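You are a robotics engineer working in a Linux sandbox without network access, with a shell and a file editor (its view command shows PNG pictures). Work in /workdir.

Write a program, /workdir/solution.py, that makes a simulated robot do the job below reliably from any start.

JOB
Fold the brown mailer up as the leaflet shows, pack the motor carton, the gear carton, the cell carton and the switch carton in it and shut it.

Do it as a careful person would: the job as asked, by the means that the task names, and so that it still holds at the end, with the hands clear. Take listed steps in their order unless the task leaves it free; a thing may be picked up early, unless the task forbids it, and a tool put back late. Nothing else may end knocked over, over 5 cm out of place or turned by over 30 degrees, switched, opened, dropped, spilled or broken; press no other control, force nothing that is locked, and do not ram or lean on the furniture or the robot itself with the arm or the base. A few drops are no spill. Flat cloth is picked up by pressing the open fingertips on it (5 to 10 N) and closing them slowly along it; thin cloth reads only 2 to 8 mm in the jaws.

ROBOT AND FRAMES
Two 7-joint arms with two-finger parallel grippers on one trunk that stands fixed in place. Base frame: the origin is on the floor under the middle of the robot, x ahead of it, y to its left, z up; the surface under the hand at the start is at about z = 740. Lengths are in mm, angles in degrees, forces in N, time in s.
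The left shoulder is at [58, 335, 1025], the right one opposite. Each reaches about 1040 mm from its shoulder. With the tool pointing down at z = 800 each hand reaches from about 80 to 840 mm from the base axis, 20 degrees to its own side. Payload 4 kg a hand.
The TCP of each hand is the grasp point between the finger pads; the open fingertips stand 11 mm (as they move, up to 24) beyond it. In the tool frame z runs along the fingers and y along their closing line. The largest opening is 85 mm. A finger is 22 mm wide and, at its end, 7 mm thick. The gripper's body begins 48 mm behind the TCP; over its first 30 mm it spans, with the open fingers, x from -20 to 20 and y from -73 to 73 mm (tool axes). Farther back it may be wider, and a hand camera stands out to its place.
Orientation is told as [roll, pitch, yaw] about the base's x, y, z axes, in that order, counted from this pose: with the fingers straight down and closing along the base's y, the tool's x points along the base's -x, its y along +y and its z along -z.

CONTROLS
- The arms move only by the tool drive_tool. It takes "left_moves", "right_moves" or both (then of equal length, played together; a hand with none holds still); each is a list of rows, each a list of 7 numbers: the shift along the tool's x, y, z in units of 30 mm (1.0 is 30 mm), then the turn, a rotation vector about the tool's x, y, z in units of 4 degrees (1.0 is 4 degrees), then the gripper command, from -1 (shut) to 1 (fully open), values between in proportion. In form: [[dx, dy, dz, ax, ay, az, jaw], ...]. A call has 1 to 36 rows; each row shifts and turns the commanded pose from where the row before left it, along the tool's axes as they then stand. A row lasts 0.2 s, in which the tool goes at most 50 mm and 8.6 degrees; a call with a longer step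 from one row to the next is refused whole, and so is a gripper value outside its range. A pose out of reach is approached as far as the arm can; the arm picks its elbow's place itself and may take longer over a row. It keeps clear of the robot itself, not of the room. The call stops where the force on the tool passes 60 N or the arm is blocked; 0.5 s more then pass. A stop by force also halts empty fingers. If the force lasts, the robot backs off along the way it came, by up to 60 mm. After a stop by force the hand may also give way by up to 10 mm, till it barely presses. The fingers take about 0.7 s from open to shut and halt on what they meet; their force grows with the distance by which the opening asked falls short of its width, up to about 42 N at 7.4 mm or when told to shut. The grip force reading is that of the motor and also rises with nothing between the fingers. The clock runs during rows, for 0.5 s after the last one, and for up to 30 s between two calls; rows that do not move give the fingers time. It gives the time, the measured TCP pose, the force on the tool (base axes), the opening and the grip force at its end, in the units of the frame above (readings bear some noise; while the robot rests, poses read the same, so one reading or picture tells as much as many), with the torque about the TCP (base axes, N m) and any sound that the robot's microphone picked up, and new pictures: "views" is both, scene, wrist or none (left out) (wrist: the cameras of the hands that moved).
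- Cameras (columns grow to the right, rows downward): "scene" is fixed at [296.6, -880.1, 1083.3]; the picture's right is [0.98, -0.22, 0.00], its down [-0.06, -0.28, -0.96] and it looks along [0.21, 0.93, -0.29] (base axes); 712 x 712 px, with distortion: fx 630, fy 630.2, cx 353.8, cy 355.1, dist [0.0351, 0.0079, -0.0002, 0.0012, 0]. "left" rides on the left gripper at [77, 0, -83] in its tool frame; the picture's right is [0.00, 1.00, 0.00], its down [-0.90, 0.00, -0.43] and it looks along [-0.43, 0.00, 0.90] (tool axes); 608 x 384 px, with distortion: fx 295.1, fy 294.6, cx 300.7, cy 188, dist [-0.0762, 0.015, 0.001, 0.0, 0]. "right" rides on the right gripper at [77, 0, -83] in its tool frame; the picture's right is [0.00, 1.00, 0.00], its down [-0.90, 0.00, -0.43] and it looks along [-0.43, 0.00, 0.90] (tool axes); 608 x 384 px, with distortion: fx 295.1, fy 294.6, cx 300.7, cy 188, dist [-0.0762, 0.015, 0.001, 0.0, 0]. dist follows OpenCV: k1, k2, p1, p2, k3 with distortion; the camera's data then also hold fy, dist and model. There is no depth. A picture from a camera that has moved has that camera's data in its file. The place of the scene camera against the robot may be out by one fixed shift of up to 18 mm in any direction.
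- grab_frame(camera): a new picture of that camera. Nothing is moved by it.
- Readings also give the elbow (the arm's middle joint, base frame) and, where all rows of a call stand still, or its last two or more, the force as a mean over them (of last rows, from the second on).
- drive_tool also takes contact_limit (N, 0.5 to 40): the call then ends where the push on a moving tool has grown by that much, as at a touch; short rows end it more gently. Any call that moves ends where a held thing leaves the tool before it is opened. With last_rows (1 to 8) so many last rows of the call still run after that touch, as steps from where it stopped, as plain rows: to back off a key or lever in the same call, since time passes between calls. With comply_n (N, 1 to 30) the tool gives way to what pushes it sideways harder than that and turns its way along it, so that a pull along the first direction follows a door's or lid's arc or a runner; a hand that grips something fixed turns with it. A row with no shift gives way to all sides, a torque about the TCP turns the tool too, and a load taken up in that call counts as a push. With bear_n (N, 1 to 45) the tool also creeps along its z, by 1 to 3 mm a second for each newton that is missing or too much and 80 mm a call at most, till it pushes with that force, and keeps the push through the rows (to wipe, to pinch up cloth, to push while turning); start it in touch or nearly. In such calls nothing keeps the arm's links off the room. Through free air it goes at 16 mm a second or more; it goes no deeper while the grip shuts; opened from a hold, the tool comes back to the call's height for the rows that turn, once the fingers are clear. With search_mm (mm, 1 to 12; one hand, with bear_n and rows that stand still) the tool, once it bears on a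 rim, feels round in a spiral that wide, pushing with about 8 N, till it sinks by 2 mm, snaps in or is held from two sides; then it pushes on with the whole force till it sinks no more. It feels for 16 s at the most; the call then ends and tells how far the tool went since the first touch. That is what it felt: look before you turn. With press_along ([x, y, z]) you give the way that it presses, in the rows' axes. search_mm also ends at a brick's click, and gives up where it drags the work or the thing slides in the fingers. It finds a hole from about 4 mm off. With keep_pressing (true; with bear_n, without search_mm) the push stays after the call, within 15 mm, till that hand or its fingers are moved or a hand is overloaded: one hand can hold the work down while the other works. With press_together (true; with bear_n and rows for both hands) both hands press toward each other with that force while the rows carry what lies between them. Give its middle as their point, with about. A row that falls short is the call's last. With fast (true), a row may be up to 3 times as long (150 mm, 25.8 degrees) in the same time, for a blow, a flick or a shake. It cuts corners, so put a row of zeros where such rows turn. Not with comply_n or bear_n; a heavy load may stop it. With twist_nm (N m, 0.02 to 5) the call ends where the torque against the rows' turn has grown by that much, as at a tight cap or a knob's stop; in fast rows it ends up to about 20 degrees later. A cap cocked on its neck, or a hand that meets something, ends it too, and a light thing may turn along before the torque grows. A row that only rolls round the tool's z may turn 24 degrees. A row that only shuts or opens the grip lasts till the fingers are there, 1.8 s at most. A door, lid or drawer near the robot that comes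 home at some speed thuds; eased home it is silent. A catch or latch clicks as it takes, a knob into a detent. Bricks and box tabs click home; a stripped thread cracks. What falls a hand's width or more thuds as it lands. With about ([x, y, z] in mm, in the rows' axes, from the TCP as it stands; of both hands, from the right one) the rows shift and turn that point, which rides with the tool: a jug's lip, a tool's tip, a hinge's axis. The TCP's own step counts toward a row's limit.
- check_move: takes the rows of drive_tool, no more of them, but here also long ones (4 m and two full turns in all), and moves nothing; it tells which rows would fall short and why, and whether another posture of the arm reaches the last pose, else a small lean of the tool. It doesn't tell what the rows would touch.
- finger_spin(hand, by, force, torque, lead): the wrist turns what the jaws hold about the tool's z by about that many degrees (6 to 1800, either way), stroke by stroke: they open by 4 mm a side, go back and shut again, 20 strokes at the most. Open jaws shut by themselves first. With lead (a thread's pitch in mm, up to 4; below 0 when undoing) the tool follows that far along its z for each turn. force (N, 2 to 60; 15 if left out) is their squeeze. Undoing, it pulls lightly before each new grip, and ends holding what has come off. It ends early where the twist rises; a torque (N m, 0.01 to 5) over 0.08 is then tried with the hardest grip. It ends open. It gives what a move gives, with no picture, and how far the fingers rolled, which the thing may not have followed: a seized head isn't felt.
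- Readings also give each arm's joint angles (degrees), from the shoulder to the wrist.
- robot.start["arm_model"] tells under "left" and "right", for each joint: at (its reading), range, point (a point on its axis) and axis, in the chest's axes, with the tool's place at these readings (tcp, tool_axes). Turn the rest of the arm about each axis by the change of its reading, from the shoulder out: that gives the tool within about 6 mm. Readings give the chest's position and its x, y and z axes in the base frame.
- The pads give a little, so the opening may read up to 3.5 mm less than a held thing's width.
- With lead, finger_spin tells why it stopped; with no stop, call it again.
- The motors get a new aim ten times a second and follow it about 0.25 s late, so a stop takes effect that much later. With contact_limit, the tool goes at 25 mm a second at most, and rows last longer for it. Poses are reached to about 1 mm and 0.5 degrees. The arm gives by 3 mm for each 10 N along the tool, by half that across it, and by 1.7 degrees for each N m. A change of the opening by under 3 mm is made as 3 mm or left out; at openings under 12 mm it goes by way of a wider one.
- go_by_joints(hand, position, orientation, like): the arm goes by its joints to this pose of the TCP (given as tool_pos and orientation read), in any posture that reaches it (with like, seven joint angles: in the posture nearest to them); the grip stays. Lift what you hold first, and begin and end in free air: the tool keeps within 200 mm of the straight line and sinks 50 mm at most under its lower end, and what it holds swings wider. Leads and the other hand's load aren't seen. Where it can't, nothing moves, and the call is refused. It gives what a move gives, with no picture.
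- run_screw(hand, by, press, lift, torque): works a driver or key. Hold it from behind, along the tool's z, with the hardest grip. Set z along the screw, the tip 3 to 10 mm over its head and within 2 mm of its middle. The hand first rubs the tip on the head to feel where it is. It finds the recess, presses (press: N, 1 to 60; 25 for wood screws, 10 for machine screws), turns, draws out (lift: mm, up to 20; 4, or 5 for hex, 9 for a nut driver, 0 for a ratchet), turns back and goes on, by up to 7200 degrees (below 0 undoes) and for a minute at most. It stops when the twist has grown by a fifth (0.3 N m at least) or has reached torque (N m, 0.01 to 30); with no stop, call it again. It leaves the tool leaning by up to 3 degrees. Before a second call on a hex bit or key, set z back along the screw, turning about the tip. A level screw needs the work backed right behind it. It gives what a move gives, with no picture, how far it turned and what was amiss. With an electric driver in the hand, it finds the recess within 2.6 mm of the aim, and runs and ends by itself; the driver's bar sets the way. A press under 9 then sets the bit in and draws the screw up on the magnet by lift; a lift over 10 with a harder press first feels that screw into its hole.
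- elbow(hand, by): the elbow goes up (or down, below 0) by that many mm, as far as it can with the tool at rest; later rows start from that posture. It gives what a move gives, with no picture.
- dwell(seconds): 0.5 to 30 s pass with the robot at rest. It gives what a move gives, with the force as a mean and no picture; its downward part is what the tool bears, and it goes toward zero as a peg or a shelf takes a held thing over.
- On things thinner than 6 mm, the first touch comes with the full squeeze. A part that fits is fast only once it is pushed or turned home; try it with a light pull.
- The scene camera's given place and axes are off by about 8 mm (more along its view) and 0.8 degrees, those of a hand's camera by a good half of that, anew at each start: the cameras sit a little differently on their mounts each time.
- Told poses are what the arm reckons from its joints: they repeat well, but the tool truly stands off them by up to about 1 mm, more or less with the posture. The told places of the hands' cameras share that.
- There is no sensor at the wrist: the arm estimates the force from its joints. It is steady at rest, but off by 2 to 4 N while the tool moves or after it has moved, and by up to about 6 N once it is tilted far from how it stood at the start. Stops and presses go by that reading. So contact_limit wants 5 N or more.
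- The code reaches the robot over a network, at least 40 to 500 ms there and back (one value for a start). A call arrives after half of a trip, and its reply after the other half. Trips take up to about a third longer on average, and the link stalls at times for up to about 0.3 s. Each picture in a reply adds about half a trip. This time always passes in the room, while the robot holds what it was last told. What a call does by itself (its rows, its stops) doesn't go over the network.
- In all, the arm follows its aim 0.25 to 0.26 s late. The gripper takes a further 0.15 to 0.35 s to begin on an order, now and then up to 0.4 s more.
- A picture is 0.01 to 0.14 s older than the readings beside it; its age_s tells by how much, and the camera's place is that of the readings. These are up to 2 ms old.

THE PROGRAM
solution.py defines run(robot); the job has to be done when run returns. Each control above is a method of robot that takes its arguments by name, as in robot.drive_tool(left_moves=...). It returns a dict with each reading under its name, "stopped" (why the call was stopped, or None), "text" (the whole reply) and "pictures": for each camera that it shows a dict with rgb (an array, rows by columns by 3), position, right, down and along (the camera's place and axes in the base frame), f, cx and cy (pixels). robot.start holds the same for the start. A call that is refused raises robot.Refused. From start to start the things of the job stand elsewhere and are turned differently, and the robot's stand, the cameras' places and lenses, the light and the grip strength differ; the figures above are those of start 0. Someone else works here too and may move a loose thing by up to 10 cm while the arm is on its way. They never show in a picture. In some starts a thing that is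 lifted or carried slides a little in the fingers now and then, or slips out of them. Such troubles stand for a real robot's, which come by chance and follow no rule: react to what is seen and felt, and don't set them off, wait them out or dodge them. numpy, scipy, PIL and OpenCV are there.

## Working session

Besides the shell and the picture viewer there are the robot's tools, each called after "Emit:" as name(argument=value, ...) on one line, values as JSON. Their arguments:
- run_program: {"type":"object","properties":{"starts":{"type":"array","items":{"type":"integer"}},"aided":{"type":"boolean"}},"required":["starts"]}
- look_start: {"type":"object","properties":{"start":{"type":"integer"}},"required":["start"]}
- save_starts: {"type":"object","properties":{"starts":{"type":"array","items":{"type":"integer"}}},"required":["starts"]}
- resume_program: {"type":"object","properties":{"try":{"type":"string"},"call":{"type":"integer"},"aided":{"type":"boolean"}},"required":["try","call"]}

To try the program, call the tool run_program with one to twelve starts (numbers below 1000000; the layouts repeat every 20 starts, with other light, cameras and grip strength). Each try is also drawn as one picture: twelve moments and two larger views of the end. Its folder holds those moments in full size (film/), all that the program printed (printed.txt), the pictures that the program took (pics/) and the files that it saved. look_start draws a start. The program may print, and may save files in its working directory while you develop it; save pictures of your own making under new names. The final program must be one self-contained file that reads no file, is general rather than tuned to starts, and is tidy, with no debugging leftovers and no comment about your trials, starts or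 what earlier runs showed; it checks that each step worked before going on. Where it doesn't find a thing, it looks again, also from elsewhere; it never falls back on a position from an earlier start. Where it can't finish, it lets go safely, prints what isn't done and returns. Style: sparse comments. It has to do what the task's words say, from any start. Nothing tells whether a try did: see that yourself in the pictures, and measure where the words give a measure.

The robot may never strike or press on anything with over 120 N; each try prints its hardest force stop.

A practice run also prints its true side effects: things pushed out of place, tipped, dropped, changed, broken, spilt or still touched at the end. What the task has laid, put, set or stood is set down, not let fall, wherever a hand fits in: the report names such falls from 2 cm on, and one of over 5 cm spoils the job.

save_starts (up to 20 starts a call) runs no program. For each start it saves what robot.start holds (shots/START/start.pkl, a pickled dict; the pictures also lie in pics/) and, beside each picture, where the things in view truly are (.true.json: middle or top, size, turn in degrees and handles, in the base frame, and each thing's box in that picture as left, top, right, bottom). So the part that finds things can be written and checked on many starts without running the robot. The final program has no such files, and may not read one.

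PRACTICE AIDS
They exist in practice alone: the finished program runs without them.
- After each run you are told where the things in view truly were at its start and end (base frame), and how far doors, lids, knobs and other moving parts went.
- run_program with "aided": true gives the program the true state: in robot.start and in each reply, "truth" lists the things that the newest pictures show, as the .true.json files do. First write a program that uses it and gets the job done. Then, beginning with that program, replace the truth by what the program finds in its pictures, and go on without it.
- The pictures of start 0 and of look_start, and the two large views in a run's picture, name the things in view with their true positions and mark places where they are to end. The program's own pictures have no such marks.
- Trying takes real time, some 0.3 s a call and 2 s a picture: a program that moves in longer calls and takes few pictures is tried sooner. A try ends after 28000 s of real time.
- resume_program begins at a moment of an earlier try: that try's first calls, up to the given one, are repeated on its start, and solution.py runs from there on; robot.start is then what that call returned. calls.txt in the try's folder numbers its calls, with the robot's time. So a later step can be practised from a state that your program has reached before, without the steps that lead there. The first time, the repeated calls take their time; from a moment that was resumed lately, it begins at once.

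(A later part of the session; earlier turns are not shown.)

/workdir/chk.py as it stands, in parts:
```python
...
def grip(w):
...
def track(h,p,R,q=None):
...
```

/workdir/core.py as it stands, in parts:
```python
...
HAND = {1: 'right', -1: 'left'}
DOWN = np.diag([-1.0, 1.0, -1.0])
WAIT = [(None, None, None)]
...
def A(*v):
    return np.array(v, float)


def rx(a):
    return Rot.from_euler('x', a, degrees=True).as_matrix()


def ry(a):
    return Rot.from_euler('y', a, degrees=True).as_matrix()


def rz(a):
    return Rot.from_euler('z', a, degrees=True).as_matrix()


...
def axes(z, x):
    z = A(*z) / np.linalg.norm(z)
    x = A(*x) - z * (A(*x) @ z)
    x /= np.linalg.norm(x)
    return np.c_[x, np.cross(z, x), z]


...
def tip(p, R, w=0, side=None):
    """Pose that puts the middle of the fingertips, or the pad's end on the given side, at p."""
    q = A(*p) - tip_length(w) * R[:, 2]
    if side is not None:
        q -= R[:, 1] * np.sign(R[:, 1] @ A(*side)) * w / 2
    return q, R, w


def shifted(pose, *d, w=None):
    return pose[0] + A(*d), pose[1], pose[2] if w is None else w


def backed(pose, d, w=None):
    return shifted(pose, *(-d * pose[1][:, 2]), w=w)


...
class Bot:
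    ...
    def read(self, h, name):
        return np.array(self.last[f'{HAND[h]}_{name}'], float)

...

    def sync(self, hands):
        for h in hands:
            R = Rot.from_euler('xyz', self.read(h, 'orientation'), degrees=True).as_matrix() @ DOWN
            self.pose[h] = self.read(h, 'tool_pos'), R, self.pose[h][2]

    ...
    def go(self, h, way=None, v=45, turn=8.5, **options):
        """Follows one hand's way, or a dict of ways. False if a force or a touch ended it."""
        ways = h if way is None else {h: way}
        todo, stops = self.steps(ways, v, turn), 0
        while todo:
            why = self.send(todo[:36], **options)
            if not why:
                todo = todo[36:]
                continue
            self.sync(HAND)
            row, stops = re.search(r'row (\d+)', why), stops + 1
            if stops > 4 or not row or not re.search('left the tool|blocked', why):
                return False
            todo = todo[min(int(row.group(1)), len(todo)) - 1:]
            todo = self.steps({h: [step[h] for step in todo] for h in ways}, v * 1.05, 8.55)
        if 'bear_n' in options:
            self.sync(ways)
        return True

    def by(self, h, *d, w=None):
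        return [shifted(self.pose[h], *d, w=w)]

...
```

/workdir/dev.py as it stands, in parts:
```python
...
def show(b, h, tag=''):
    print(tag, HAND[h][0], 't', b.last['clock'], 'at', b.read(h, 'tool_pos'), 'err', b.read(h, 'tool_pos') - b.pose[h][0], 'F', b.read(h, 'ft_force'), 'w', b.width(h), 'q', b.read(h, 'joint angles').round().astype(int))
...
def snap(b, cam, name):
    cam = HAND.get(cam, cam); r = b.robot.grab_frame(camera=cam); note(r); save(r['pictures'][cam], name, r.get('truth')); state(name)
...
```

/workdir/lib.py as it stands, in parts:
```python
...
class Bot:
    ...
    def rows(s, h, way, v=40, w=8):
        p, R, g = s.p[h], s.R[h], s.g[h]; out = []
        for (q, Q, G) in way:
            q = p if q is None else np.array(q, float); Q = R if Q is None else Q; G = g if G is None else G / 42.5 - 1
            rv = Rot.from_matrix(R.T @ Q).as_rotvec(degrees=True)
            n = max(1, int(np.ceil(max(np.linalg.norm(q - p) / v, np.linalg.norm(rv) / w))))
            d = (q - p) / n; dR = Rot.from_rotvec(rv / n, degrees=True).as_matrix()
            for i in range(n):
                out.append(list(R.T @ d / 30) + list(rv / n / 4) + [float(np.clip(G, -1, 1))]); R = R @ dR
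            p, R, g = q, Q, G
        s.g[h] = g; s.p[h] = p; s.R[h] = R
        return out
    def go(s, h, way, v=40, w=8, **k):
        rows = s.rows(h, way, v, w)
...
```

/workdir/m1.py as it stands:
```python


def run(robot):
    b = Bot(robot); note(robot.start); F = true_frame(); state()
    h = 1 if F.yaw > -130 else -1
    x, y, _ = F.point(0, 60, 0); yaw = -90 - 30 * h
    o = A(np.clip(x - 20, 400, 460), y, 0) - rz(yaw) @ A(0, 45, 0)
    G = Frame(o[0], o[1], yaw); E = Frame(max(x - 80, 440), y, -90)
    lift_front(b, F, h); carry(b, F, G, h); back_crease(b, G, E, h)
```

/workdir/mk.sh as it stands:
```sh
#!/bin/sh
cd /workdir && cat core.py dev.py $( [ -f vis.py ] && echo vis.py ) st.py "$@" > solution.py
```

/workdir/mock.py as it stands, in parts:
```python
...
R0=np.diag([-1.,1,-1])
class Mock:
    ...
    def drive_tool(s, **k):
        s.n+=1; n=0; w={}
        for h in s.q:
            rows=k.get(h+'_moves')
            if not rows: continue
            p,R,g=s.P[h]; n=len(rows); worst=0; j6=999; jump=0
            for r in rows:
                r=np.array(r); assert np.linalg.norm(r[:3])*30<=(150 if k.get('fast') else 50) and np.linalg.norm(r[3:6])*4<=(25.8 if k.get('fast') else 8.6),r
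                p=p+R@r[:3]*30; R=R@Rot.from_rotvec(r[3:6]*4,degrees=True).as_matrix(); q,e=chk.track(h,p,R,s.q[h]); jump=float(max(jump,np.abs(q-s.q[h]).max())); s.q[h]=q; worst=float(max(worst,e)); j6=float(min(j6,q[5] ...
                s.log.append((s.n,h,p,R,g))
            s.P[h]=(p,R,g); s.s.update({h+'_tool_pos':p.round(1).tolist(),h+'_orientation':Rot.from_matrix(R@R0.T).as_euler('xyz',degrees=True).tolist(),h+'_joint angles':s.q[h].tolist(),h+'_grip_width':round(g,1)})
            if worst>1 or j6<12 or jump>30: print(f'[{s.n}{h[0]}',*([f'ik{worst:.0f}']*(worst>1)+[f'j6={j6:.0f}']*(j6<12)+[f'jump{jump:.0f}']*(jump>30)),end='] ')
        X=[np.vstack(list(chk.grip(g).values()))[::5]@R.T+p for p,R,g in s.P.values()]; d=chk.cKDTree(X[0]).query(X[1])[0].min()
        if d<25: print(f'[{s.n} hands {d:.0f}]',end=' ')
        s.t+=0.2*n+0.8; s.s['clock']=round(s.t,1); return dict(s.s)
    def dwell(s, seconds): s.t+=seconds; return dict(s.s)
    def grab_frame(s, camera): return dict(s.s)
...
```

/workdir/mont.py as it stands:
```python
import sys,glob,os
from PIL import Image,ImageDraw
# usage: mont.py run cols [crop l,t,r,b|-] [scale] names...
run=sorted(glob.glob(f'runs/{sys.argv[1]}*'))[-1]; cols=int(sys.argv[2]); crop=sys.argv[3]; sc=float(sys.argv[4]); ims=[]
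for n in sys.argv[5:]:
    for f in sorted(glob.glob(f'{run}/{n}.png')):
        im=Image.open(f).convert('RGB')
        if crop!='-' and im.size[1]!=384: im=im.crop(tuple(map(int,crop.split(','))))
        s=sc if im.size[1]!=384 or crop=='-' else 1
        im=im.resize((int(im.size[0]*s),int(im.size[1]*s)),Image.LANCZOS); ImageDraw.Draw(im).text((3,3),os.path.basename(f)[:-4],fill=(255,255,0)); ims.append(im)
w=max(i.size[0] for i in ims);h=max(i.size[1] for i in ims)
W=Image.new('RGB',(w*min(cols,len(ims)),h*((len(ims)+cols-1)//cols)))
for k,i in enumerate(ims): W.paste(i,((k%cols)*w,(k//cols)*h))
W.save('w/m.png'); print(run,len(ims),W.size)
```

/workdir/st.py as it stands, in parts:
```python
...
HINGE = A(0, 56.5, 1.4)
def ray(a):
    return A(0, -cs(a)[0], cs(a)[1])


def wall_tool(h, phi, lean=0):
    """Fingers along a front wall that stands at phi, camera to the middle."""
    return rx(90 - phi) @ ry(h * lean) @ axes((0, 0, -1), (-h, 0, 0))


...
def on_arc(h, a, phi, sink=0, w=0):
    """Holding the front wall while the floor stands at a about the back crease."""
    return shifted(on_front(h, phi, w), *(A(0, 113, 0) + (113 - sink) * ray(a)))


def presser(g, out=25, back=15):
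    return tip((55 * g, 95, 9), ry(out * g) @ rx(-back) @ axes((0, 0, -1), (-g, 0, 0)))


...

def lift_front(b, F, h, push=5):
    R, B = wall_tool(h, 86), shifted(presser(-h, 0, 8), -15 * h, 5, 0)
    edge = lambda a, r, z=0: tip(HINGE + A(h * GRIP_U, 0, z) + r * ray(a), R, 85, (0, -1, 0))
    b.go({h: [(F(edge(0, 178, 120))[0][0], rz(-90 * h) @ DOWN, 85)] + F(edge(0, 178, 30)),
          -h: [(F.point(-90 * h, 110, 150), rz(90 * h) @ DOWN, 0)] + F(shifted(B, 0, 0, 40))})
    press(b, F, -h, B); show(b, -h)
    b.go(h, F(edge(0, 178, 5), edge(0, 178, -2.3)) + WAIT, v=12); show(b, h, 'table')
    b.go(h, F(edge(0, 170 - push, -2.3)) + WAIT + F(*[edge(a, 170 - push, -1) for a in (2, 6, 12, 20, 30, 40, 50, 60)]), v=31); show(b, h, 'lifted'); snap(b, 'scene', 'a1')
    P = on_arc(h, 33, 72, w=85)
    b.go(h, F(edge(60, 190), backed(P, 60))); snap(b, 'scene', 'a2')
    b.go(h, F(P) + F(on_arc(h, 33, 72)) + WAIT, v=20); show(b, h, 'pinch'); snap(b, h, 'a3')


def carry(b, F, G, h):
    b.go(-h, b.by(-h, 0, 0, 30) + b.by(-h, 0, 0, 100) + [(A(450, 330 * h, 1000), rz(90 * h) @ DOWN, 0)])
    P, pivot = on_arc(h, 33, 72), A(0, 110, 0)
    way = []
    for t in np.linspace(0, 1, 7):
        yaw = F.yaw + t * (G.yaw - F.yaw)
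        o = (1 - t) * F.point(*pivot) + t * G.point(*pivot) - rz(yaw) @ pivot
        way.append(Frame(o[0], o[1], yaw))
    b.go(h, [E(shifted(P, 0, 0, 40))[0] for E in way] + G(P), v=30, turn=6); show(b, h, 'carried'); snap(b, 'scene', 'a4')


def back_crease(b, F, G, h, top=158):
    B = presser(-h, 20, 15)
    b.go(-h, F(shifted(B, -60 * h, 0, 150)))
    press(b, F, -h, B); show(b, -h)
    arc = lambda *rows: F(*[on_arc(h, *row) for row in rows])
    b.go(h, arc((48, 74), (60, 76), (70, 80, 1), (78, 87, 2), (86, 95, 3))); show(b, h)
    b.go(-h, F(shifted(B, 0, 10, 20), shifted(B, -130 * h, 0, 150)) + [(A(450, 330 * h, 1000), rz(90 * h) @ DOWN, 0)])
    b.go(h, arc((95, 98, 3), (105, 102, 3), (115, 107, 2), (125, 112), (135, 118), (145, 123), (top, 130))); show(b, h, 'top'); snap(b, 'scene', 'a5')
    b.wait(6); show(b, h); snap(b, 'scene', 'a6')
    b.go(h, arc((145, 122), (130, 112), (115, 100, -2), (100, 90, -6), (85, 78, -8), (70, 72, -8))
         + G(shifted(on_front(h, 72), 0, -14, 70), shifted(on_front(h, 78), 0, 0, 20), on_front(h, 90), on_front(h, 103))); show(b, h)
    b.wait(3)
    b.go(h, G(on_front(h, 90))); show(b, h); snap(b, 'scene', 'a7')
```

Emit:
run_program(starts=[14,7,10], aided=true)

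```text
start 14: the program ran to its end; ended at 56 s after 26 calls; force stops 0; side effects: none; picture: runs/016_start14/film.png
truly, at the start (base frame, mm): brown mailer middle [558.0, -33.0, 741.0], turned -95.0 degrees; motor carton middle [634.0, 253.0, 755.0], turned -105.0 degrees; brown mailer inside top [562.0, -33.0, 743.0], turned -95.0 degrees; gear carton middle [632.0, -413.0, 754.0], turned -84.0 degrees; cell carton middle [544.0, -423.0, 753.0], turned -88.0 degrees; switch carton middle [720.0, 237.0, 753.0], turned -101.0 degrees; brown mailer left inner wall middle [573.0, 148.0, 741.0], turned to 0.0 degrees (shut 90.0, open 0.0); brown mailer left wall top middle [571.0, 116.0, 741.0], turned to 0.0 degrees (shut 90.0, open 0.0); brown mailer left front ear middle [483.0, 84.0, 741.0], turned to -0.0 degrees (shut 90.0, open 0.0); brown mailer left outer wall middle [568.0, 84.0, 741.0], turned to -0.0 degrees (shut 90.0, open 0.0); brown mailer right inner wall middle [543.0, -214.0, 741.0], turned to 0.0 degrees (shut 90.0, open 0.0); brown mailer right wall top middle [545.0, -182.0, 741.0], turned to 0.0 degrees (shut 90.0, open 0.0); brown mailer left back ear middle [651.0, 70.0, 741.0], turned to 0.0 degrees (shut 90.0, open 0.0); brown mailer right front ear middle [465.0, -135.0, 741.0], turned to -0.0 degrees (shut 90.0, open 0.0); brown mailer right outer wall middle [548.0, -150.0, 741.0], turned to -0.0 degrees (shut 90.0, open 0.0); white kit tray middle [677.0, 245.0, 745.0], turned -101.0 degrees
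truly, at the end (base frame, mm): brown mailer middle [562.0, -35.0, 741.0], turned -94.0 degrees; motor carton middle [634.0, 253.0, 755.0], turned -105.0 degrees; brown mailer inside top [566.0, -35.0, 743.0], turned -94.0 degrees; gear carton middle [632.0, -413.0, 754.0], turned -84.0 degrees; cell carton middle [544.0, -423.0, 753.0], turned -88.0 degrees; switch carton middle [720.0, 237.0, 753.0], turned -101.0 degrees; brown mailer right front ear middle [469.0, -138.0, 742.0], turned to 0.2 degrees (shut 90.0, open 0.0); brown mailer front wall middle [477.0, -28.0, 742.0], turned to 0.4 degrees (shut 90.0, open 0.0); brown mailer right outer wall middle [552.0, -152.0, 742.0], turned to 0.1 degrees (shut 90.0, open 0.0); brown mailer right wall top middle [550.0, -184.0, 742.0], turned to 0.0 degrees (shut 90.0, open 0.0); brown mailer right inner wall middle [547.0, -216.0, 742.0], turned to 0.0 degrees (shut 90.0, open 0.0); brown mailer right back ear middle [637.0, -151.0, 742.0], turned to 0.0 degrees (shut 90.0, open 0.0); brown mailer back wall middle [647.0, -41.0, 741.0], turned to -0.0 degrees (shut 90.0, open 0.0); brown mailer left front ear middle [486.0, 81.0, 742.0], turned to 0.1 degrees (shut 90.0, open 0.0); brown mailer left outer wall middle [571.0, 82.0, 742.0], turned to 0.3 degrees (shut 90.0, open 0.0); brown mailer left wall top middle [573.0, 115.0, 742.0], turned to -0.0 degrees (shut 90.0, open 0.0)
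truly, parts that move: brown mailer left inner wall turns from 90 (shut) to 0 (open) degrees: 0 at the start, 0 to 0 on the way, -0 at the end; brown mailer left wall top turns from 90 (shut) to 0 (open) degrees: 0 at the start, 0 to 0 on the way, -0 at the end; brown mailer left front ear turns from 90 (shut) to 0 (open) degrees: -0 at the start, -0 to 0.1 on the way, 0.1 at the end; brown mailer left outer wall turns from 90 (shut) to 0 (open) degrees: -0 at the start, -0 to 0.3 on the way, 0.3 at the end; brown mailer right inner wall turns from 90 (shut) to 0 (open) degrees: 0 at the start, 0 to 0 on the way, 0 at the end; brown mailer right wall top turns from 90 (shut) to 0 (open) degrees: 0 at the start, 0 to 0 on the way, 0 at the end; brown mailer left back ear turns from 90 (shut) to 0 (open) degrees: 0 at the start, 0 to 0.3 on the way, 0.3 at the end; brown mailer right front ear turns from 90 (shut) to 0 (open) degrees: -0 at the start, -0.1 to 0.2 on the way, 0.2 at the end
    [558.0, -33.0, 741.0] -95.0 0 
 l t 5.8 at [667.2  27.4 766.5] err [0. 0. 0.] F [-4.   2.6 14.9] w 0.0 q [ 23  76 -11  24   8  87  68]
table r t 7.5 at [472.3 -83.8 753.8] err [-1.1  0.   0.6] F [ 1.  -0.3  2. ] w 85.0 q [ 15  48 -27 102  39  36  20]
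lifted r t 10.2 at [568.1 -92.4 898.2] err [-0.4 -0.3  0.8] F [-1.   0.1 -0.9] w 85.0 q [  7  44 -35  78  29  64  39]
   a1 [561.0, -34.0, 742.0] -94.0 0 
   a2 [561.0, -34.0, 742.0] -94.0 0 
pinch r t 16.9 at [499.3 -86.  851.1] err [-0.1  0.1  0.4] F [ 0.3  0.3 -2.3] w 0.0 q [ 21  34 -21 107  44  36  12]
   a3 [561.0, -34.0, 742.0] -94.0 0 
carried r t 24.5 at [345.8 -39.3 850.7] err [ 0.4 -0.2 -0. ] F [-0.4  1.9 -0.3] w 0.0 q [ 46  30 -18 113  39  46 -31]
   a4 [561.0, -34.0, 742.0] -94.0 0 
 l t 30.6 at [541.3 -13.3 768. ] err [0. 0. 0.] F [-4.7  5.1 21.8] w 0.0 q [ 18  70 -23  47   3  81  92]
 r t 32.5 at [438.4 -92.7 901.8] err [ 0.3 -0.1  0.6] F [-1.2 -1.2 -0.9] w 0.0 q [  8  33 -33  96  15  58  15]
top r t 38.1 at [ 560.3 -162.7  823.3] err [0.7 0.  1.1] F [-1.6 -0.6 -1.2] w 0.0 q [ -5  72 -34  45   5  98  43]
   a5 [562.0, -35.0, 741.0] -94.0 0 
 r t 45.5 at [ 560.4 -163.   822.5] err [ 0.8 -0.3  0.3] F [-2.5 -0.6 -1. ] w 0.0 q [ -5  72 -34  45   5  98  43]
   a6 [562.0, -35.0, 741.0] -94.0 0 
 r t 50.9 at [492.7 -96.2 790.7] err [0.1 0.  0.4] F [-1.7  0.2 -1.3] w 0.0 q [  7  54 -34  81  23  63  46]
 r t 55.9 at [482.1 -96.3 791.6] err [ 0.8 -0.1 -0. ] F [ 0.4  0.4 -1.8] w 0.0 q [ 11  46 -29  98  30  45  36]
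   a7 [562.0, -35.0, 741.0] -94.0 0

start 7: the program ran to its end; ended at 55 s after 26 calls; force stops 0; side effects: none; picture: runs/016_start7/film.png
truly, at the start (base frame, mm): brown mailer middle [430.0, 14.0, 741.0], turned -162.0 degrees; motor carton middle [403.0, 254.0, 755.0], turned 5.0 degrees; brown mailer inside top [431.0, 10.0, 743.0], turned -162.0 degrees; gear carton middle [391.0, -331.0, 754.0], turned 22.0 degrees; cell carton middle [423.0, -413.0, 753.0], turned 17.0 degrees; switch carton middle [389.0, 341.0, 753.0], turned 9.0 degrees; brown mailer tuck flap middle [509.0, -223.0, 741.0], turned to -0.0 degrees (shut 90.0, open 0.0); brown mailer lid middle [483.0, -147.0, 741.0], turned to -0.0 degrees (shut 90.0, open 0.0); brown mailer right lid wing middle [390.0, -179.0, 741.0], turned to 0.0 degrees (shut 90.0, open 0.0); brown mailer left lid wing middle [577.0, -117.0, 741.0], turned to 0.0 degrees (shut 90.0, open 0.0); brown mailer back wall middle [457.0, -67.0, 741.0], turned to -0.0 degrees (shut 90.0, open 0.0); white kit tray middle [407.0, -372.0, 745.0], turned 22.0 degrees; brown mailer right back ear middle [352.0, -100.0, 741.0], turned to 0.0 degrees (shut 90.0, open 0.0); brown mailer left back ear middle [561.0, -31.0, 741.0], turned to 0.0 degrees (shut 90.0, open 0.0); brown mailer front wall middle [403.0, 95.0, 741.0], turned to 0.0 degrees (shut 90.0, open 0.0); brown mailer left front ear middle [508.0, 129.0, 741.0], turned to -0.0 degrees (shut 90.0, open 0.0)
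truly, at the end (base frame, mm): brown mailer middle [432.0, 14.0, 742.0], turned -162.0 degrees; motor carton middle [403.0, 254.0, 755.0], turned 5.0 degrees; brown mailer inside top [433.0, 11.0, 743.0], turned -162.0 degrees; gear carton middle [391.0, -331.0, 754.0], turned 22.0 degrees; cell carton middle [423.0, -413.0, 753.0], turned 17.0 degrees; switch carton middle [389.0, 341.0, 753.0], turned 9.0 degrees; brown mailer right outer wall middle [320.0, -21.0, 742.0], turned to 0.8 degrees (shut 90.0, open 0.0); brown mailer front wall middle [406.0, 96.0, 742.0], turned to 0.6 degrees (shut 90.0, open 0.0); brown mailer right front ear middle [302.0, 61.0, 742.0], turned to -0.0 degrees (shut 90.0, open 0.0); brown mailer right wall top middle [289.0, -31.0, 742.0], turned to -0.0 degrees (shut 90.0, open 0.0); brown mailer back wall middle [457.0, -66.0, 750.0], turned to 17.2 degrees (shut 90.0, open 0.0); brown mailer right back ear middle [352.0, -98.0, 750.0], turned to 0.3 degrees (shut 90.0, open 0.0); brown mailer right inner wall middle [259.0, -41.0, 743.0], turned to -0.0 degrees (shut 90.0, open 0.0); brown mailer left outer wall middle [544.0, 50.0, 742.0], turned to 0.8 degrees (shut 90.0, open 0.0); brown mailer left front ear middle [511.0, 128.0, 742.0], turned to -0.0 degrees (shut 90.0, open 0.0); brown mailer lid middle [482.0, -142.0, 775.0], turned to 0.4 degrees (shut 90.0, open 0.0)
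truly, parts that move: brown mailer tuck flap turns from 90 (shut) to 0 (open) degrees: -0 at the start, -0 to -0 on the way, -0 at the end; brown mailer lid turns from 90 (shut) to 0 (open) degrees: -0 at the start, -0 to 0.6 on the way, 0.4 at the end; brown mailer right lid wing turns from 90 (shut) to 0 (open) degrees: 0 at the start, 0 to 0.6 on the way, 0.6 at the end; brown mailer left lid wing turns from 90 (shut) to 0 (open) degrees: 0 at the start, 0 to 0.3 on the way, 0.3 at the end; brown mailer back wall turns from 90 (shut) to 0 (open) degrees: -0 at the start, -0 to 56.4 on the way, 17.2 at the end; brown mailer right back ear turns from 90 (shut) to 0 (open) degrees: 0 at the start, 0 to 0.3 on the way, 0.3 at the end; brown mailer left back ear turns from 90 (shut) to 0 (open) degrees: 0 at the start, 0 to 0.2 on the way, 0.2 at the end; brown mailer front wall turns from 90 (shut) to 0 (open) degrees: 0 at the start, 0 to 7 on the way, 0.6 at the end
    [430.0, 14.0, 741.0] -162.0 0 
 r t 6.7 at [ 395.3 -106.3  766.5] err [0. 0. 0.] F [-1.6 -2.5 17.8] w 0.0 q [ 18  39 -13 116   1  24 -11]
table l t 8.2 at [459.6 107.1 753.6] err [-0.9 -0.8  0.4] F [-1.3  1.7  1.7] w 85.2 q [  9  47 -28 106  34  33 104]
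lifted l t 10.8 at [491.   19.7 900. ] err [1.  2.6 2.6] F [-0.8  9.2  6.6] w 85.6 q [ 14  41 -36  84  24  61 108]
   a1 [440.0, -11.0, 789.0] -163.0 57 bw=56 fw=7
   a2 [433.0, 11.0, 758.0] -162.0 17 bw=17
pinch l t 15.8 at [467.9  82.6 849.8] err [-0.6 -0.5 -0.9] F [ 1.3  1.6 -0.3] w 0.0 q [ -6  38 -42 110  24  29 116]
   a3 [433.0, 11.0, 758.0] -162.0 17 bw=17
carried l t 24.6 at [313.8 -42.6 850.5] err [-0.2 -0.4 -0.2] F [ 1.4  2.  -2.2] w 0.0 q [ 76  34  13 103  15  46 -16]
   a4 [433.0, 11.0, 758.0] -162.0 17 bw=17
 r t 29.4 at [508.5 -68.9 768. ] err [0. 0. 0.] F [-3.4 -3.5 21.7] w 0.0 q [  5  64 -33  68  12  71  91]
 l t 31.7 at [405.5  10.2 900.5] err [-1.1 -1.1 -0.7] F [-1.3  0.9 -2.9] w 0.0 q [41 31  2 92 -7 58 25]
top l t 37.4 at [527.9  80.8 821.4] err [-0.3 -0.6 -0.8] F [-4.4  1.4 -0.2] w 0.0 q [ 11  65  -6  53 -21  92  50]
   a5 [433.0, 12.0, 758.0] -162.0 17 bw=17
 l t 44.2 at [527.8  80.6 821.5] err [-0.4 -0.8 -0.7] F [-4.4  1.3  0. ] w 0.0 q [ 11  65  -6  53 -21  92  50]
   a6 [433.0, 12.0, 758.0] -162.0 17 bw=17
 l t 49.9 at [394.1  14.2 790.4] err [-0.7 -0.7  0.1] F [-1.4  0.7 -2.6] w 0.0 q [ 28  47 -17  92   5  53  46]
 l t 54.4 at [383.1  14.5 790.9] err [-0.4 -0.4 -0.7] F [ 0.4  1.  -0.7] w 0.0 q [ 37  40 -11 104  11  37  36]
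   a7 [432.0, 14.0, 742.0] -162.0 0 bw=17

start 10: the program ran to its end; ended at 44 s after 26 calls; force stops 0; side effects: none; picture: runs/016_start10/film.png
truly, at the start (base frame, mm): brown mailer middle [491.0, -98.0, 741.0], turned -72.0 degrees; motor carton middle [666.0, 206.0, 755.0], turned 0.0 degrees; brown mailer inside top [495.0, -96.0, 743.0], turned -72.0 degrees; gear carton middle [480.0, -385.0, 754.0], turned 12.0 degrees; cell carton middle [499.0, -471.0, 753.0], turned 8.0 degrees; switch carton middle [659.0, 294.0, 753.0], turned 5.0 degrees; brown mailer left inner wall middle [434.0, 75.0, 741.0], turned to 0.0 degrees (shut 90.0, open 0.0); brown mailer left wall top middle [444.0, 45.0, 741.0], turned to 0.0 degrees (shut 90.0, open 0.0); white kit tray middle [489.0, -428.0, 745.0], turned 12.0 degrees; brown mailer left outer wall middle [454.0, 14.0, 741.0], turned to -0.0 degrees (shut 90.0, open 0.0); brown mailer right inner wall middle [549.0, -270.0, 741.0], turned to 0.0 degrees (shut 90.0, open 0.0); brown mailer right front ear middle [446.0, -228.0, 741.0], turned to -0.0 degrees (shut 90.0, open 0.0); brown mailer left back ear middle [537.0, 33.0, 741.0], turned to 0.0 degrees (shut 90.0, open 0.0); brown mailer right wall top middle [539.0, -240.0, 741.0], turned to 0.0 degrees (shut 90.0, open 0.0); brown mailer right outer wall middle [529.0, -209.0, 741.0], turned to -0.0 degrees (shut 90.0, open 0.0); brown mailer left front ear middle [377.0, -20.0, 741.0], turned to -0.0 degrees (shut 90.0, open 0.0)
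truly, at the end (base frame, mm): brown mailer middle [492.0, -98.0, 742.0], turned -72.0 degrees; motor carton middle [666.0, 206.0, 755.0], turned 0.0 degrees; brown mailer inside top [496.0, -97.0, 743.0], turned -72.0 degrees; gear carton middle [480.0, -385.0, 754.0], turned 12.0 degrees; cell carton middle [499.0, -471.0, 753.0], turned 8.0 degrees; switch carton middle [659.0, 294.0, 753.0], turned 5.0 degrees; brown mailer right front ear middle [447.0, -229.0, 742.0], turned to -0.0 degrees (shut 90.0, open 0.0); brown mailer front wall middle [411.0, -125.0, 742.0], turned to -0.0 degrees (shut 90.0, open 0.0); brown mailer right outer wall middle [529.0, -209.0, 742.0], turned to 0.0 degrees (shut 90.0, open 0.0); brown mailer right wall top middle [540.0, -240.0, 742.0], turned to -0.0 degrees (shut 90.0, open 0.0); brown mailer left front ear middle [378.0, -20.0, 742.0], turned to -0.0 degrees (shut 90.0, open 0.0); brown mailer right inner wall middle [550.0, -270.0, 742.0], turned to -0.0 degrees (shut 90.0, open 0.0); white kit tray middle [489.0, -428.0, 745.0], turned 12.0 degrees; white kit tray middle [662.0, 250.0, 745.0], turned 5.0 degrees; brown mailer left outer wall middle [455.0, 14.0, 742.0], turned to 0.1 degrees (shut 90.0, open 0.0); brown mailer left inner wall middle [435.0, 74.0, 742.0], turned to -0.0 degrees (shut 90.0, open 0.0)
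truly, parts that move: brown mailer left inner wall turns from 90 (shut) to 0 (open) degrees: 0 at the start, 0 to 0 on the way, -0 at the end; brown mailer left wall top turns from 90 (shut) to 0 (open) degrees: 0 at the start, 0 to 0 on the way, -0 at the end; brown mailer left outer wall turns from 90 (shut) to 0 (open) degrees: -0 at the start, -0 to 0.1 on the way, 0.1 at the end; brown mailer right inner wall turns from 90 (shut) to 0 (open) degrees: 0 at the start, 0 to 0 on the way, -0 at the end; brown mailer right front ear turns from 90 (shut) to 0 (open) degrees: -0 at the start, -0 to -0 on the way, -0 at the end; brown mailer left back ear turns from 90 (shut) to 0 (open) degrees: 0 at the start, 0 to 0.1 on the way, 0.1 at the end; brown mailer right wall top turns from 90 (shut) to 0 (open) degrees: 0 at the start, 0 to 0 on the way, -0 at the end; brown mailer right outer wall turns from 90 (shut) to 0 (open) degrees: -0 at the start, -0 to -0 on the way, 0 at the end
    [491.0, -98.0, 741.0] -72.0 0 
 l t 5.3 at [540.7  48.  874.6] err [0. 0. 0.] F [-0.2 -1.6  0.7] w 0.0 q [ 24  43 -12  76   9  62  78]
table r t 7.0 at [ 441.3 -243.5  905.4] err [  8.4 -65.7 152.2] F [-0.1  0.3  1.6] w 85.1 q [  57   80  120  111  -68  114 -175]
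lifted r t 8.0 at [ 448.4 -239.3  903.9] err [-75.4 -91.    6.5] F [-1.8 -0.1  0.4] w 85.1 q [  55   83  123  110  -70  118 -175]
   a1 [491.0, -98.0, 741.0] -72.0 0 
   a2 [491.0, -98.0, 741.0] -72.0 0 
pinch r t 12.7 at [ 387.9 -279.2  861.9] err [ -69.9 -109.4   11.2] F [-0.5 -0.6  0.3] w 0.0 q [  58   66  111  137  -72   92 -154]
   a3 [491.0, -98.0, 741.0] -72.0 0 
carried r t 19.2 at [ 294.5 -248.7  906. ] err [ -50.9 -168.4   55.3] F [-0.5 -0.5  1.7] w 0.0 q [  65   82  154  144  -45  115 -175]
   a4 [491.0, -98.0, 741.0] -72.0 0 
 l t 25.0 at [543.3 -55.7 768.1] err [0. 0. 0.] F [-6.   2.9 21.5] w 0.0 q [ 24  72 -17  40  -4  84  92]
 r t 25.9 at [ 302.1 -248.2  915.4] err [-136.  -114.4   14.2] F [-2.1 -0.7  0.6] w 0.0 q [  63   83  154  141  -46  118 -175]
top r t 30.7 at [ 304.8 -250.2  915.6] err [-254.8  -46.2   93.4] F [-1.6  0.3  0.8] w 0.0 q [  63   83  153  141  -46  118 -175]
   a5 [492.0, -98.0, 742.0] -72.0 0 
 r t 37.8 at [ 304.7 -250.   915.4] err [-254.9  -46.    93.2] F [-1.6  0.4  0.8] w 0.0 q [  63   83  153  141  -46  118 -175]
   a6 [492.0, -98.0, 742.0] -72.0 0 
 r t 39.2 at [ 299.4 -249.7  915.3] err [-123.5 -112.2  125. ] F [ 0.  -0.1  1.6] w 0.0 q [  64   82  155  143  -45  116 -174]
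 r t 43.7 at [ 299.3 -249.7  915.2] err [-112.3 -112.2  123.6] F [ 0.1 -0.1  1.4] w 0.0 q [  64   82  155  143  -45  116 -174]
   a7 [492.0, -98.0, 742.0] -72.0 0
```

```bash
cd /workdir && head -5 runs/016_start10/calls.txt | cut -c1-400; python mont.py 016_start7 3 - 0.6 a1 a2 a3
```

```text
1 2.4 s drive_tool
2 4.0 s drive_tool
3 5.3 s drive_tool
4 7.0 s drive_tool
5 8.0 s drive_tool
runs/016_start7 3 (1281, 427)
```

View /workdir/w/m.png

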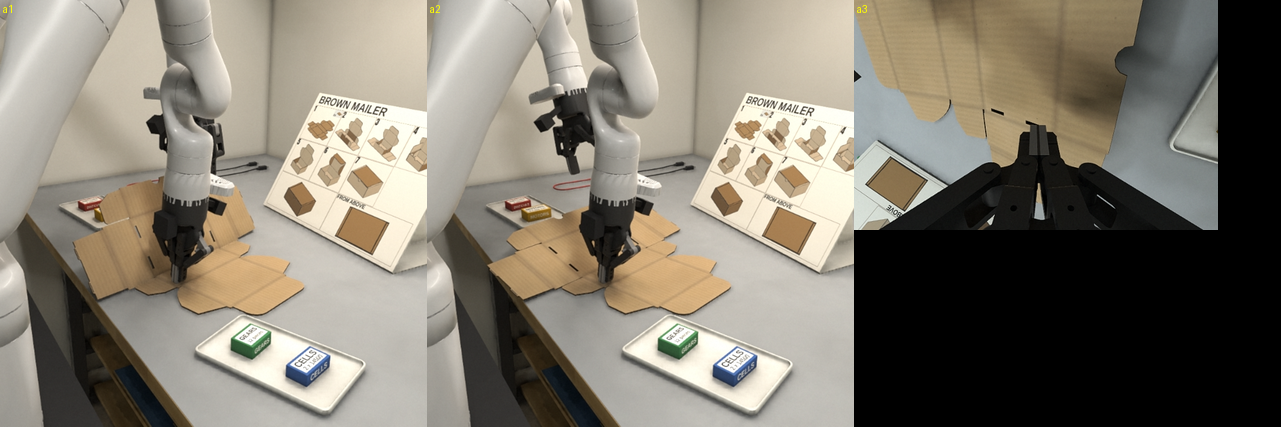

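```bash
cd /workdir
python - <<'E'
s=open('core.py').read()
s=s.replace('''            if not why:
                todo = todo[36:]
                continue
''','''            if not why:
                if 'bear_n' not in options and any(self.lag(h) > 30 for h in ways):
                    self.sync(ways)
                    return False
                todo = todo[36:]
                continue
''')
s=s.replace('''    def sync(self, hands):''','''    def lag(self, h):
        return np.linalg.norm(self.read(h, 'tool_pos') - self.pose[h][0])

    def sync(self, hands):''')
s=s.replace('''    def by(self''','''    def unwind(self, h, p, R):
        """Goes by the joints into the posture that leaves the wrist most room."""
        angles = Rot.from_matrix(R @ DOWN.T).as_euler('xyz', degrees=True)
        self.last = self.robot.go_by_joints(hand=HAND[h], position=p.tolist(), orientation=angles.tolist(),
                                            like=[5, 30, -30, 90, 15, 70, 60])
        self.sync([h])

    def by(self''')
open('core.py','w').write(s)
s=open('st.py').read()
a=s.index("def presser"); e=s.index("def carry")
s=s[:a]+'''def presser(g, back):
    return tip((30 * g, 95, 9), ry(20 * g) @ rx(-back) @ axes((0, 0, -1), (0, 1, 0)))


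def parked(h, w=0):
    return A(450, -300 * h, 1000), rz(-90 * h) @ DOWN, w


def press(b, F, g, P):
    b.go(g, F(shifted(P, 0, 0, 40), P))
    b.go(g, WAIT * 3, bear_n=25, press_along=(-P[1][2]).tolist(), keep_pressing=True)


def lift_front(b, F, h, push=5):
    R, B = wall_tool(h, 85), presser(-h, 4)
    edge = lambda a, r, z=0: tip(HINGE + A(h * 32, 0, z) + r * ray(a), R, 60, (0, -1, 0))
    b.go({h: F(edge(0, 178, 130), edge(0, 178, 30)), -h: F(shifted(B, -60 * h, 0, 150), shifted(B, 0, 0, 40))})
    press(b, F, -h, B); show(b, -h)
    b.go(h, F(edge(0, 178, 5), edge(0, 178, -2.3)) + WAIT, v=12); show(b, h, 'table')
    b.go(h, F(edge(0, 170 - push, -2.3)) + WAIT + F(*[edge(a, 170 - push, -1) for a in (2, 6, 12, 20, 30, 40, 50, 60, 70, 78)]), v=31); show(b, h, 'lifted'); snap(b, 'scene', 'a1')
    P = on_arc(h, 34, 70, w=85)
    b.go(h, F(edge(76, 190), backed(P, 60))); snap(b, 'scene', 'a2')
    b.go(h, F(P) + F(on_arc(h, 34, 70)) + WAIT, v=20); show(b, h, 'pinch'); snap(b, h, 'a3')


'''+s[e:]
s=s.replace("[(A(450, 330 * h, 1000), rz(90 * h) @ DOWN, 0)]","[parked(-h)]").replace("on_arc(h, 33, 72)","on_arc(h, 34, 70)").replace("presser(-h, 20, 15)","presser(-h, 15)")
open('st.py','w').write(s)
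s=open('m1.py').read()
s=s.replace("    lift_front","    for g in HAND: b.unwind(g, *parked(g)[:2])\n    lift_front")
open('m1.py','w').write(s)
s=open('mock.py').read()
s=s.replace("    def dwell(","""    def go_by_joints(s, hand, position, orientation, like):
        h=hand; p=np.array(position); R=Rot.from_euler('xyz',orientation,degrees=True).as_matrix()@R0; s.q[h],e=chk.track(h,p,R,like); s.P[h]=(p,R,s.P[h][2]); s.t+=3
        s.s.update({h+'_tool_pos':position,h+'_orientation':orientation}); return dict(s.s)
    def dwell(""")
s=s.replace("                s.log.append((s.n,h,p,R,g))\n","                s.log.append((s.n,h,p,R,g)); w.setdefault(h,[]).append((p,R,g))\n")
a=s.index("        X=[np.vstack"); e=s.index("        if d<25")
s=s[:a]+"""        d=999
        for i in range(n):
            Q=[w[h][i] if h in w else s.P[h] for h in s.q]
            if np.linalg.norm(Q[0][0]-Q[1][0])<330:
                X=[np.vstack(list(chk.grip(g).values()))[::7]@R.T+p for p,R,g in Q]; d=min(d,chk.cKDTree(X[0]).query(X[1],distance_upper_bound=30)[0].min())
"""+s[e:]
s=s.replace("if d<25","if d<20")
open('mock.py','w').write(s)
E
./mk.sh m1.py; python mock.py 0 1 2 3 4 5 6 7 8 9 10 11 12 13 14 15 16 17 18 19 | cut -c1-220
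```

```text
start 0 [1l ik5] time 54
start 1 time 54
start 2 time 55
start 3 time 61
start 4 [1r j6=10] [2r j6=3] [3r j6=3] [8r j6=8] time 60
start 5 time 55
start 6 [14 hands 18] [16 hands 4] time 57
start 7 [1r j6=3] [2r j6=-5] [3r j6=-5] [8r j6=1] time 61
start 8 time 62
start 9 [14 hands 14] [16 hands 5] time 58
start 10 [7r j6=11] time 57
start 11 time 54
start 12 time 58
start 13 [2l j6=4] [3l j6=4] [8l j6=10] time 58
start 14 time 55
start 15 time 57
start 16 time 57
start 17 time 57
start 18 time 55
start 19 [4r j6=7] [5r j6=9] [7r j6=10] time 57
```

```bash
cd /workdir && sed -i 's/A(450, -300 \* h, 1000)/A(460, -380 * h, 1000)/' st.py && ./mk.sh m1.py; python mock.py 0 6 7 9 14 | cut -c1-220
```

```text
start 0 [1l ik5] time 55
start 6 time 57
start 7 [1r j6=3] [2r j6=-5] [3r j6=-5] [8r j6=1] time 61
start 9 time 58
start 14 time 55
```

Emit:
run_program(starts=[14,10], aided=true)

```text
start 14: the program ran to its end; ended at 64 s after 28 calls; force stops 0; side effects: kit mailer front is still touched; picture: runs/017_start14/film.png
truly, at the start (base frame, mm): brown mailer middle [558.0, -33.0, 741.0], turned -95.0 degrees; motor carton middle [634.0, 253.0, 755.0], turned -105.0 degrees; brown mailer inside top [562.0, -33.0, 743.0], turned -95.0 degrees; gear carton middle [632.0, -413.0, 754.0], turned -84.0 degrees; cell carton middle [544.0, -423.0, 753.0], turned -88.0 degrees; switch carton middle [720.0, 237.0, 753.0], turned -101.0 degrees; brown mailer left inner wall middle [573.0, 148.0, 741.0], turned to 0.0 degrees (shut 90.0, open 0.0); brown mailer left wall top middle [571.0, 116.0, 741.0], turned to 0.0 degrees (shut 90.0, open 0.0); brown mailer left front ear middle [483.0, 84.0, 741.0], turned to -0.0 degrees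 (shut 90.0, open 0.0); brown mailer left outer wall middle [568.0, 84.0, 741.0], turned to -0.0 degrees (shut 90.0, open 0.0); brown mailer right inner wall middle [543.0, -214.0, 741.0], turned to 0.0 degrees (shut 90.0, open 0.0); brown mailer right wall top middle [545.0, -182.0, 741.0], turned to 0.0 degrees (shut 90.0, open 0.0); brown mailer left back ear middle [651.0, 70.0, 741.0], turned to 0.0 degrees (shut 90.0, open 0.0); brown mailer right front ear middle [465.0, -135.0, 741.0], turned to -0.0 degrees (shut 90.0, open 0.0); brown mailer right outer wall middle [548.0, -150.0, 741.0], turned to -0.0 degrees (shut 90.0, open 0.0); white kit tray middle [677.0, 245.0, 745.0], turned -101.0 degrees
truly, at the end (base frame, mm): brown mailer middle [432.0, -43.0, 771.0], turned -90.0 degrees; motor carton middle [634.0, 253.0, 755.0], turned -105.0 degrees; brown mailer inside top [428.0, -43.0, 771.0], turned -90.0 degrees; gear carton middle [632.0, -413.0, 754.0], turned -84.0 degrees; cell carton middle [544.0, -423.0, 753.0], turned -88.0 degrees; switch carton middle [720.0, 237.0, 753.0], turned -101.0 degrees; brown mailer front wall middle [484.0, -43.0, 776.0], turned to -114.3 degrees (shut 90.0, open 0.0); brown mailer right front ear middle [484.0, -153.0, 775.0], turned to 0.6 degrees (shut 90.0, open 0.0); brown mailer right lid wing middle [460.0, -141.0, 742.0], turned to 0.5 degrees (shut 90.0, open 0.0); brown mailer lid middle [459.0, -43.0, 741.0], turned to 66.0 degrees (shut 90.0, open 0.0); brown mailer right outer wall middle [432.0, -160.0, 771.0], turned to -0.8 degrees (shut 90.0, open 0.0); brown mailer tuck flap middle [540.0, -43.0, 742.0], turned to 0.2 degrees (shut 90.0, open 0.0); brown mailer back wall middle [393.0, -43.0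, 768.0], turned to 138.8 degrees (shut 90.0, open 0.0); brown mailer right wall top middle [432.0, -193.0, 772.0], turned to -0.0 degrees (shut 90.0, open 0.0); brown mailer right back ear middle [389.0, -153.0, 768.0], turned to -6.5 degrees (shut 90.0, open 0.0); brown mailer right inner wall middle [432.0, -225.0, 772.0], turned to -0.0 degrees (shut 90.0, open 0.0)
truly, parts that move: brown mailer left inner wall turns from 90 (shut) to 0 (open) degrees: 0 at the start, 0 to 0 on the way, 0 at the end; brown mailer left wall top turns from 90 (shut) to 0 (open) degrees: 0 at the start, 0 to 0 on the way, -0 at the end; brown mailer left front ear turns from 90 (shut) to 0 (open) degrees: -0 at the start, -0 to -0 on the way, 0 at the end; brown mailer left outer wall turns from 90 (shut) to 0 (open) degrees: -0 at the start, -0 to 1.4 on the way, 1 at the end; brown mailer right inner wall turns from 90 (shut) to 0 (open) degrees: 0 at the start, 0 to 0 on the way, -0 at the end; brown mailer right wall top turns from 90 (shut) to 0 (open) degrees: 0 at the start, 0 to 0 on the way, -0 at the end; brown mailer left back ear turns from 90 (shut) to 0 (open) degrees: 0 at the start, 0 to 0.8 on the way, 0.8 at the end; brown mailer right front ear turns from 90 (shut) to 0 (open) degrees: -0 at the start, -0 to 0.6 on the way, 0.6 at the end
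    [558.0, -33.0, 741.0] -95.0 0 
 l t 13.5 at [659.3  -4.3 766.2] err [0. 0. 0.] F [-4.1  3.1 15.5] w 0.0 q [ 18  67  -5  50 -18  63  -6]
table r t 15.2 at [461.8 -56.6 761.6] err [-0.5  0.1  0.8] F [0.4 0.9 2.9] w 59.1 q [ 24  46 -18 102  28  34  25]
lifted r t 18.4 at [604.2 -68.7 926.2] err [-1.2  0.6  2.8] F [-2.9 -2.3  6.4] w 59.8 q [ 15  45 -24  65  21  70  46]
   a1 [603.0, -38.0, 796.0] -95.0 75 bw=75 fw=7
   a2 [569.0, -35.0, 770.0] -95.0 29 bw=29
pinch r t 24.2 at [504.2 -85.3 849.9] err [ 5.4  0.7 -1.9] F [ 7.4  2.1 -4.1] w 3.1 q [ 31  32  -8 109  39  29  15]
   a3 [573.0, -36.0, 774.0] -94.0 34 bw=34 fw=34
carried r t 31.1 at [345.9 -39.  850.8] err [ 0.9 -0.2 -1. ] F [-1.4  2.1  3.2] w 2.8 q [ 57  29  -5 114  34  43 -28]
   a4 [428.0, -24.0, 774.0] -120.0 34 bw=34 fw=35
 l t 37.2 at [527.6 -33.1 767.1] err [0. 0. 0.] F [-7.7  8.7 25.7] w 0.0 q [ 25  68  -9  49 -11  80   7]
 r t 38.9 at [437.3 -92.9 902. ] err [-0.8 -0.3  0.8] F [-6.9 -1.8  5.7] w 3.1 q [ 12  32 -25  96   9  58  22]
top r t 45.5 at [ 561.9 -164.3  824.6] err [ 2.3 -1.6  2.4] F [-2.  -2.5  5.7] w 3.1 q [ -3  71 -27  44  -2  99  46]
   a5 [516.0, -76.0, 781.0] -119.0 169 bw=140 fw=-38 l=30 rbe=-5
 r t 52.9 at [ 562.2 -164.3  823.7] err [ 2.6 -1.6  1.5] F [-1.5 -2.3  5.1] w 3.1 q [ -3  71 -27  45  -2  98  47]
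   a6 [516.0, -76.0, 781.0] -119.0 169 bw=140 fw=-38 l=29 rbe=-5
 r t 58.2 at [493.4 -96.7 789.9] err [ 0.8 -0.5 -0.4] F [-2.1  0.   3.4] w 2.8 q [  9  53 -28  82  18  62  51]
 r t 63.1 at [483.2 -96.9 790.8] err [ 1.9 -0.7 -0.8] F [-0.3 -1.   2.4] w 2.8 q [ 13  45 -24  97  24  43  42]
   a7 [432.0, -43.0, 771.0] -90.0 155 bw=139 fw=-114 l=66 rbe=-6

start 10: the program ran to its end; ended at 75 s after 28 calls; force stops 0; side effects: none; picture: runs/017_start10/film.png
truly, at the start (base frame, mm): brown mailer middle [491.0, -98.0, 741.0], turned -72.0 degrees; motor carton middle [666.0, 206.0, 755.0], turned 0.0 degrees; brown mailer inside top [495.0, -96.0, 743.0], turned -72.0 degrees; gear carton middle [480.0, -385.0, 754.0], turned 12.0 degrees; cell carton middle [499.0, -471.0, 753.0], turned 8.0 degrees; switch carton middle [659.0, 294.0, 753.0], turned 5.0 degrees; brown mailer left inner wall middle [434.0, 75.0, 741.0], turned to 0.0 degrees (shut 90.0, open 0.0); brown mailer left wall top middle [444.0, 45.0, 741.0], turned to 0.0 degrees (shut 90.0, open 0.0); white kit tray middle [489.0, -428.0, 745.0], turned 12.0 degrees; brown mailer left outer wall middle [454.0, 14.0, 741.0], turned to -0.0 degrees (shut 90.0, open 0.0); brown mailer right inner wall middle [549.0, -270.0, 741.0], turned to 0.0 degrees (shut 90.0, open 0.0); brown mailer right front ear middle [446.0, -228.0, 741.0], turned to -0.0 degrees (shut 90.0, open 0.0); brown mailer left back ear middle [537.0, 33.0, 741.0], turned to 0.0 degrees (shut 90.0, open 0.0); brown mailer right wall top middle [539.0, -240.0, 741.0], turned to 0.0 degrees (shut 90.0, open 0.0); brown mailer right outer wall middle [529.0, -209.0, 741.0], turned to -0.0 degrees (shut 90.0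, open 0.0); brown mailer left front ear middle [377.0, -20.0, 741.0], turned to -0.0 degrees (shut 90.0, open 0.0)
truly, at the end (base frame, mm): brown mailer middle [494.0, -99.0, 741.0], turned -72.0 degrees; motor carton middle [666.0, 206.0, 755.0], turned 0.0 degrees; brown mailer inside top [498.0, -98.0, 743.0], turned -72.0 degrees; switch carton middle [659.0, 294.0, 753.0], turned 5.0 degrees; brown mailer front wall middle [413.0, -126.0, 742.0], turned to 0.3 degrees (shut 90.0, open 0.0); brown mailer right front ear middle [449.0, -230.0, 742.0], turned to 0.9 degrees (shut 90.0, open 0.0); brown mailer left front ear middle [379.0, -21.0, 742.0], turned to 0.0 degrees (shut 90.0, open 0.0); brown mailer right outer wall middle [531.0, -210.0, 742.0], turned to 0.2 degrees (shut 90.0, open 0.0); brown mailer left outer wall middle [457.0, 13.0, 742.0], turned to 0.0 degrees (shut 90.0, open 0.0); brown mailer right wall top middle [541.0, -241.0, 742.0], turned to -0.0 degrees (shut 90.0, open 0.0); brown mailer back wall middle [575.0, -72.0, 742.0], turned to 0.0 degrees (shut 90.0, open 0.0); brown mailer left wall top middle [447.0, 43.0, 742.0], turned to -0.0 degrees (shut 90.0, open 0.0); brown mailer right inner wall middle [551.0, -271.0, 742.0], turned to -0.0 degrees (shut 90.0, open 0.0); brown mailer right back ear middle [609.0, -176.0, 742.0], turned to 0.1 degrees (shut 90.0, open 0.0); brown mailer left back ear middle [539.0, 32.0, 742.0], turned to 0.2 degrees (shut 90.0, open 0.0); brown mailer left inner wall middle [437.0, 73.0, 742.0], turned to -0.0 degrees (shut 90.0, open 0.0)
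truly, parts that move: brown mailer left inner wall turns from 90 (shut) to 0 (open) degrees: 0 at the start, 0 to 0 on the way, -0 at the end; brown mailer left wall top turns from 90 (shut) to 0 (open) degrees: 0 at the start, 0 to 0 on the way, -0 at the end; brown mailer left outer wall turns from 90 (shut) to 0 (open) degrees: -0 at the start, -0 to -0 on the way, 0 at the end; brown mailer right inner wall turns from 90 (shut) to 0 (open) degrees: 0 at the start, 0 to 0 on the way, -0 at the end; brown mailer right front ear turns from 90 (shut) to 0 (open) degrees: -0 at the start, -0.1 to 0.9 on the way, 0.9 at the end; brown mailer left back ear turns from 90 (shut) to 0 (open) degrees: 0 at the start, 0 to 0.2 on the way, 0.2 at the end; brown mailer right wall top turns from 90 (shut) to 0 (open) degrees: 0 at the start, 0 to 0 on the way, -0 at the end; brown mailer right outer wall turns from 90 (shut) to 0 (open) degrees: -0 at the start, -0 to 0.2 on the way, 0.2 at the end
    [491.0, -98.0, 741.0] -72.0 0 
 l t 23.8 at [572.1 -32.6 765.9] err [0. 0. 0.] F [-5.8  3.4 17.9] w 0.0 q [ 22  54  -9  82 -18  35 -30]
table r t 25.4 at [ 411.  -158.4  761.6] err [-1.2 -1.1  0.8] F [-2.3 -0.7  5.2] w 59.6 q [ 15  38 -16 122  33  20  50]
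lifted r t 28.5 at [ 546.9 -112.6  923.1] err [-1.9  0.3 -0.3] F [-2.2 -1.6  0.4] w 59.2 q [  7  37 -29  84  21  60  68]
   a1 [493.0, -98.0, 742.0] -72.0 0 
   a2 [493.0, -98.0, 742.0] -72.0 0 
pinch r t 33.6 at [ 457.  -170.1  851.2] err [-0.2 -0.1 -0.6] F [-0.7 -0.2  0.3] w 0.0 q [  2  26 -27 126  54  18  33]
   a3 [493.0, -98.0, 742.0] -72.0 0 
carried r t 43.2 at [344.6 -81.  851. ] err [-0.4 -1.  -0.8] F [-1.1 -0.7  0.6] w 0.0 q [ 41  28 -22 120  46  44 -37]
   a4 [493.0, -98.0, 742.0] -72.0 0 
 l t 49.3 at [528.1 -75.1 767.1] err [0. 0. 0.] F [-6.3  3.4 24.9] w 0.0 q [ 27  72 -13  41  -8  83   2]
 r t 51.7 at [ 437.2 -134.   900.3] err [-0.9 -0.2 -0.9] F [-0.8 -0.3  0.5] w 0.0 q [ -5  35 -46  99  24  59  12]
top r t 57.8 at [ 559.1 -204.3  821.8] err [-0.5 -0.3 -0.4] F [-2. -1. -1.] w 0.0 q [-11  73 -44  47  14  99  42]
   a5 [494.0, -99.0, 741.0] -72.0 0 
 r t 65.0 at [ 559.  -204.2  821.7] err [-0.6 -0.2 -0.5] F [-2.  -1.2 -0.8] w 0.0 q [-11  73 -44  47  14  99  42]
   a6 [494.0, -99.0, 741.0] -72.0 0 
 r t 70.2 at [ 422.7 -138.3  789.7] err [-0.2 -0.8 -0.6] F [-1.6  0.2  0. ] w 0.0 q [ -3  51 -44  99  32  56  37]
 r t 75.0 at [ 411.6 -138.1  790.6] err [ 0.  -0.6 -1. ] F [-0.2  0.1  0.7] w 0.0 q [  3  41 -38 114  41  39  23]
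   a7 [494.0, -99.0, 741.0] -72.0 0
```

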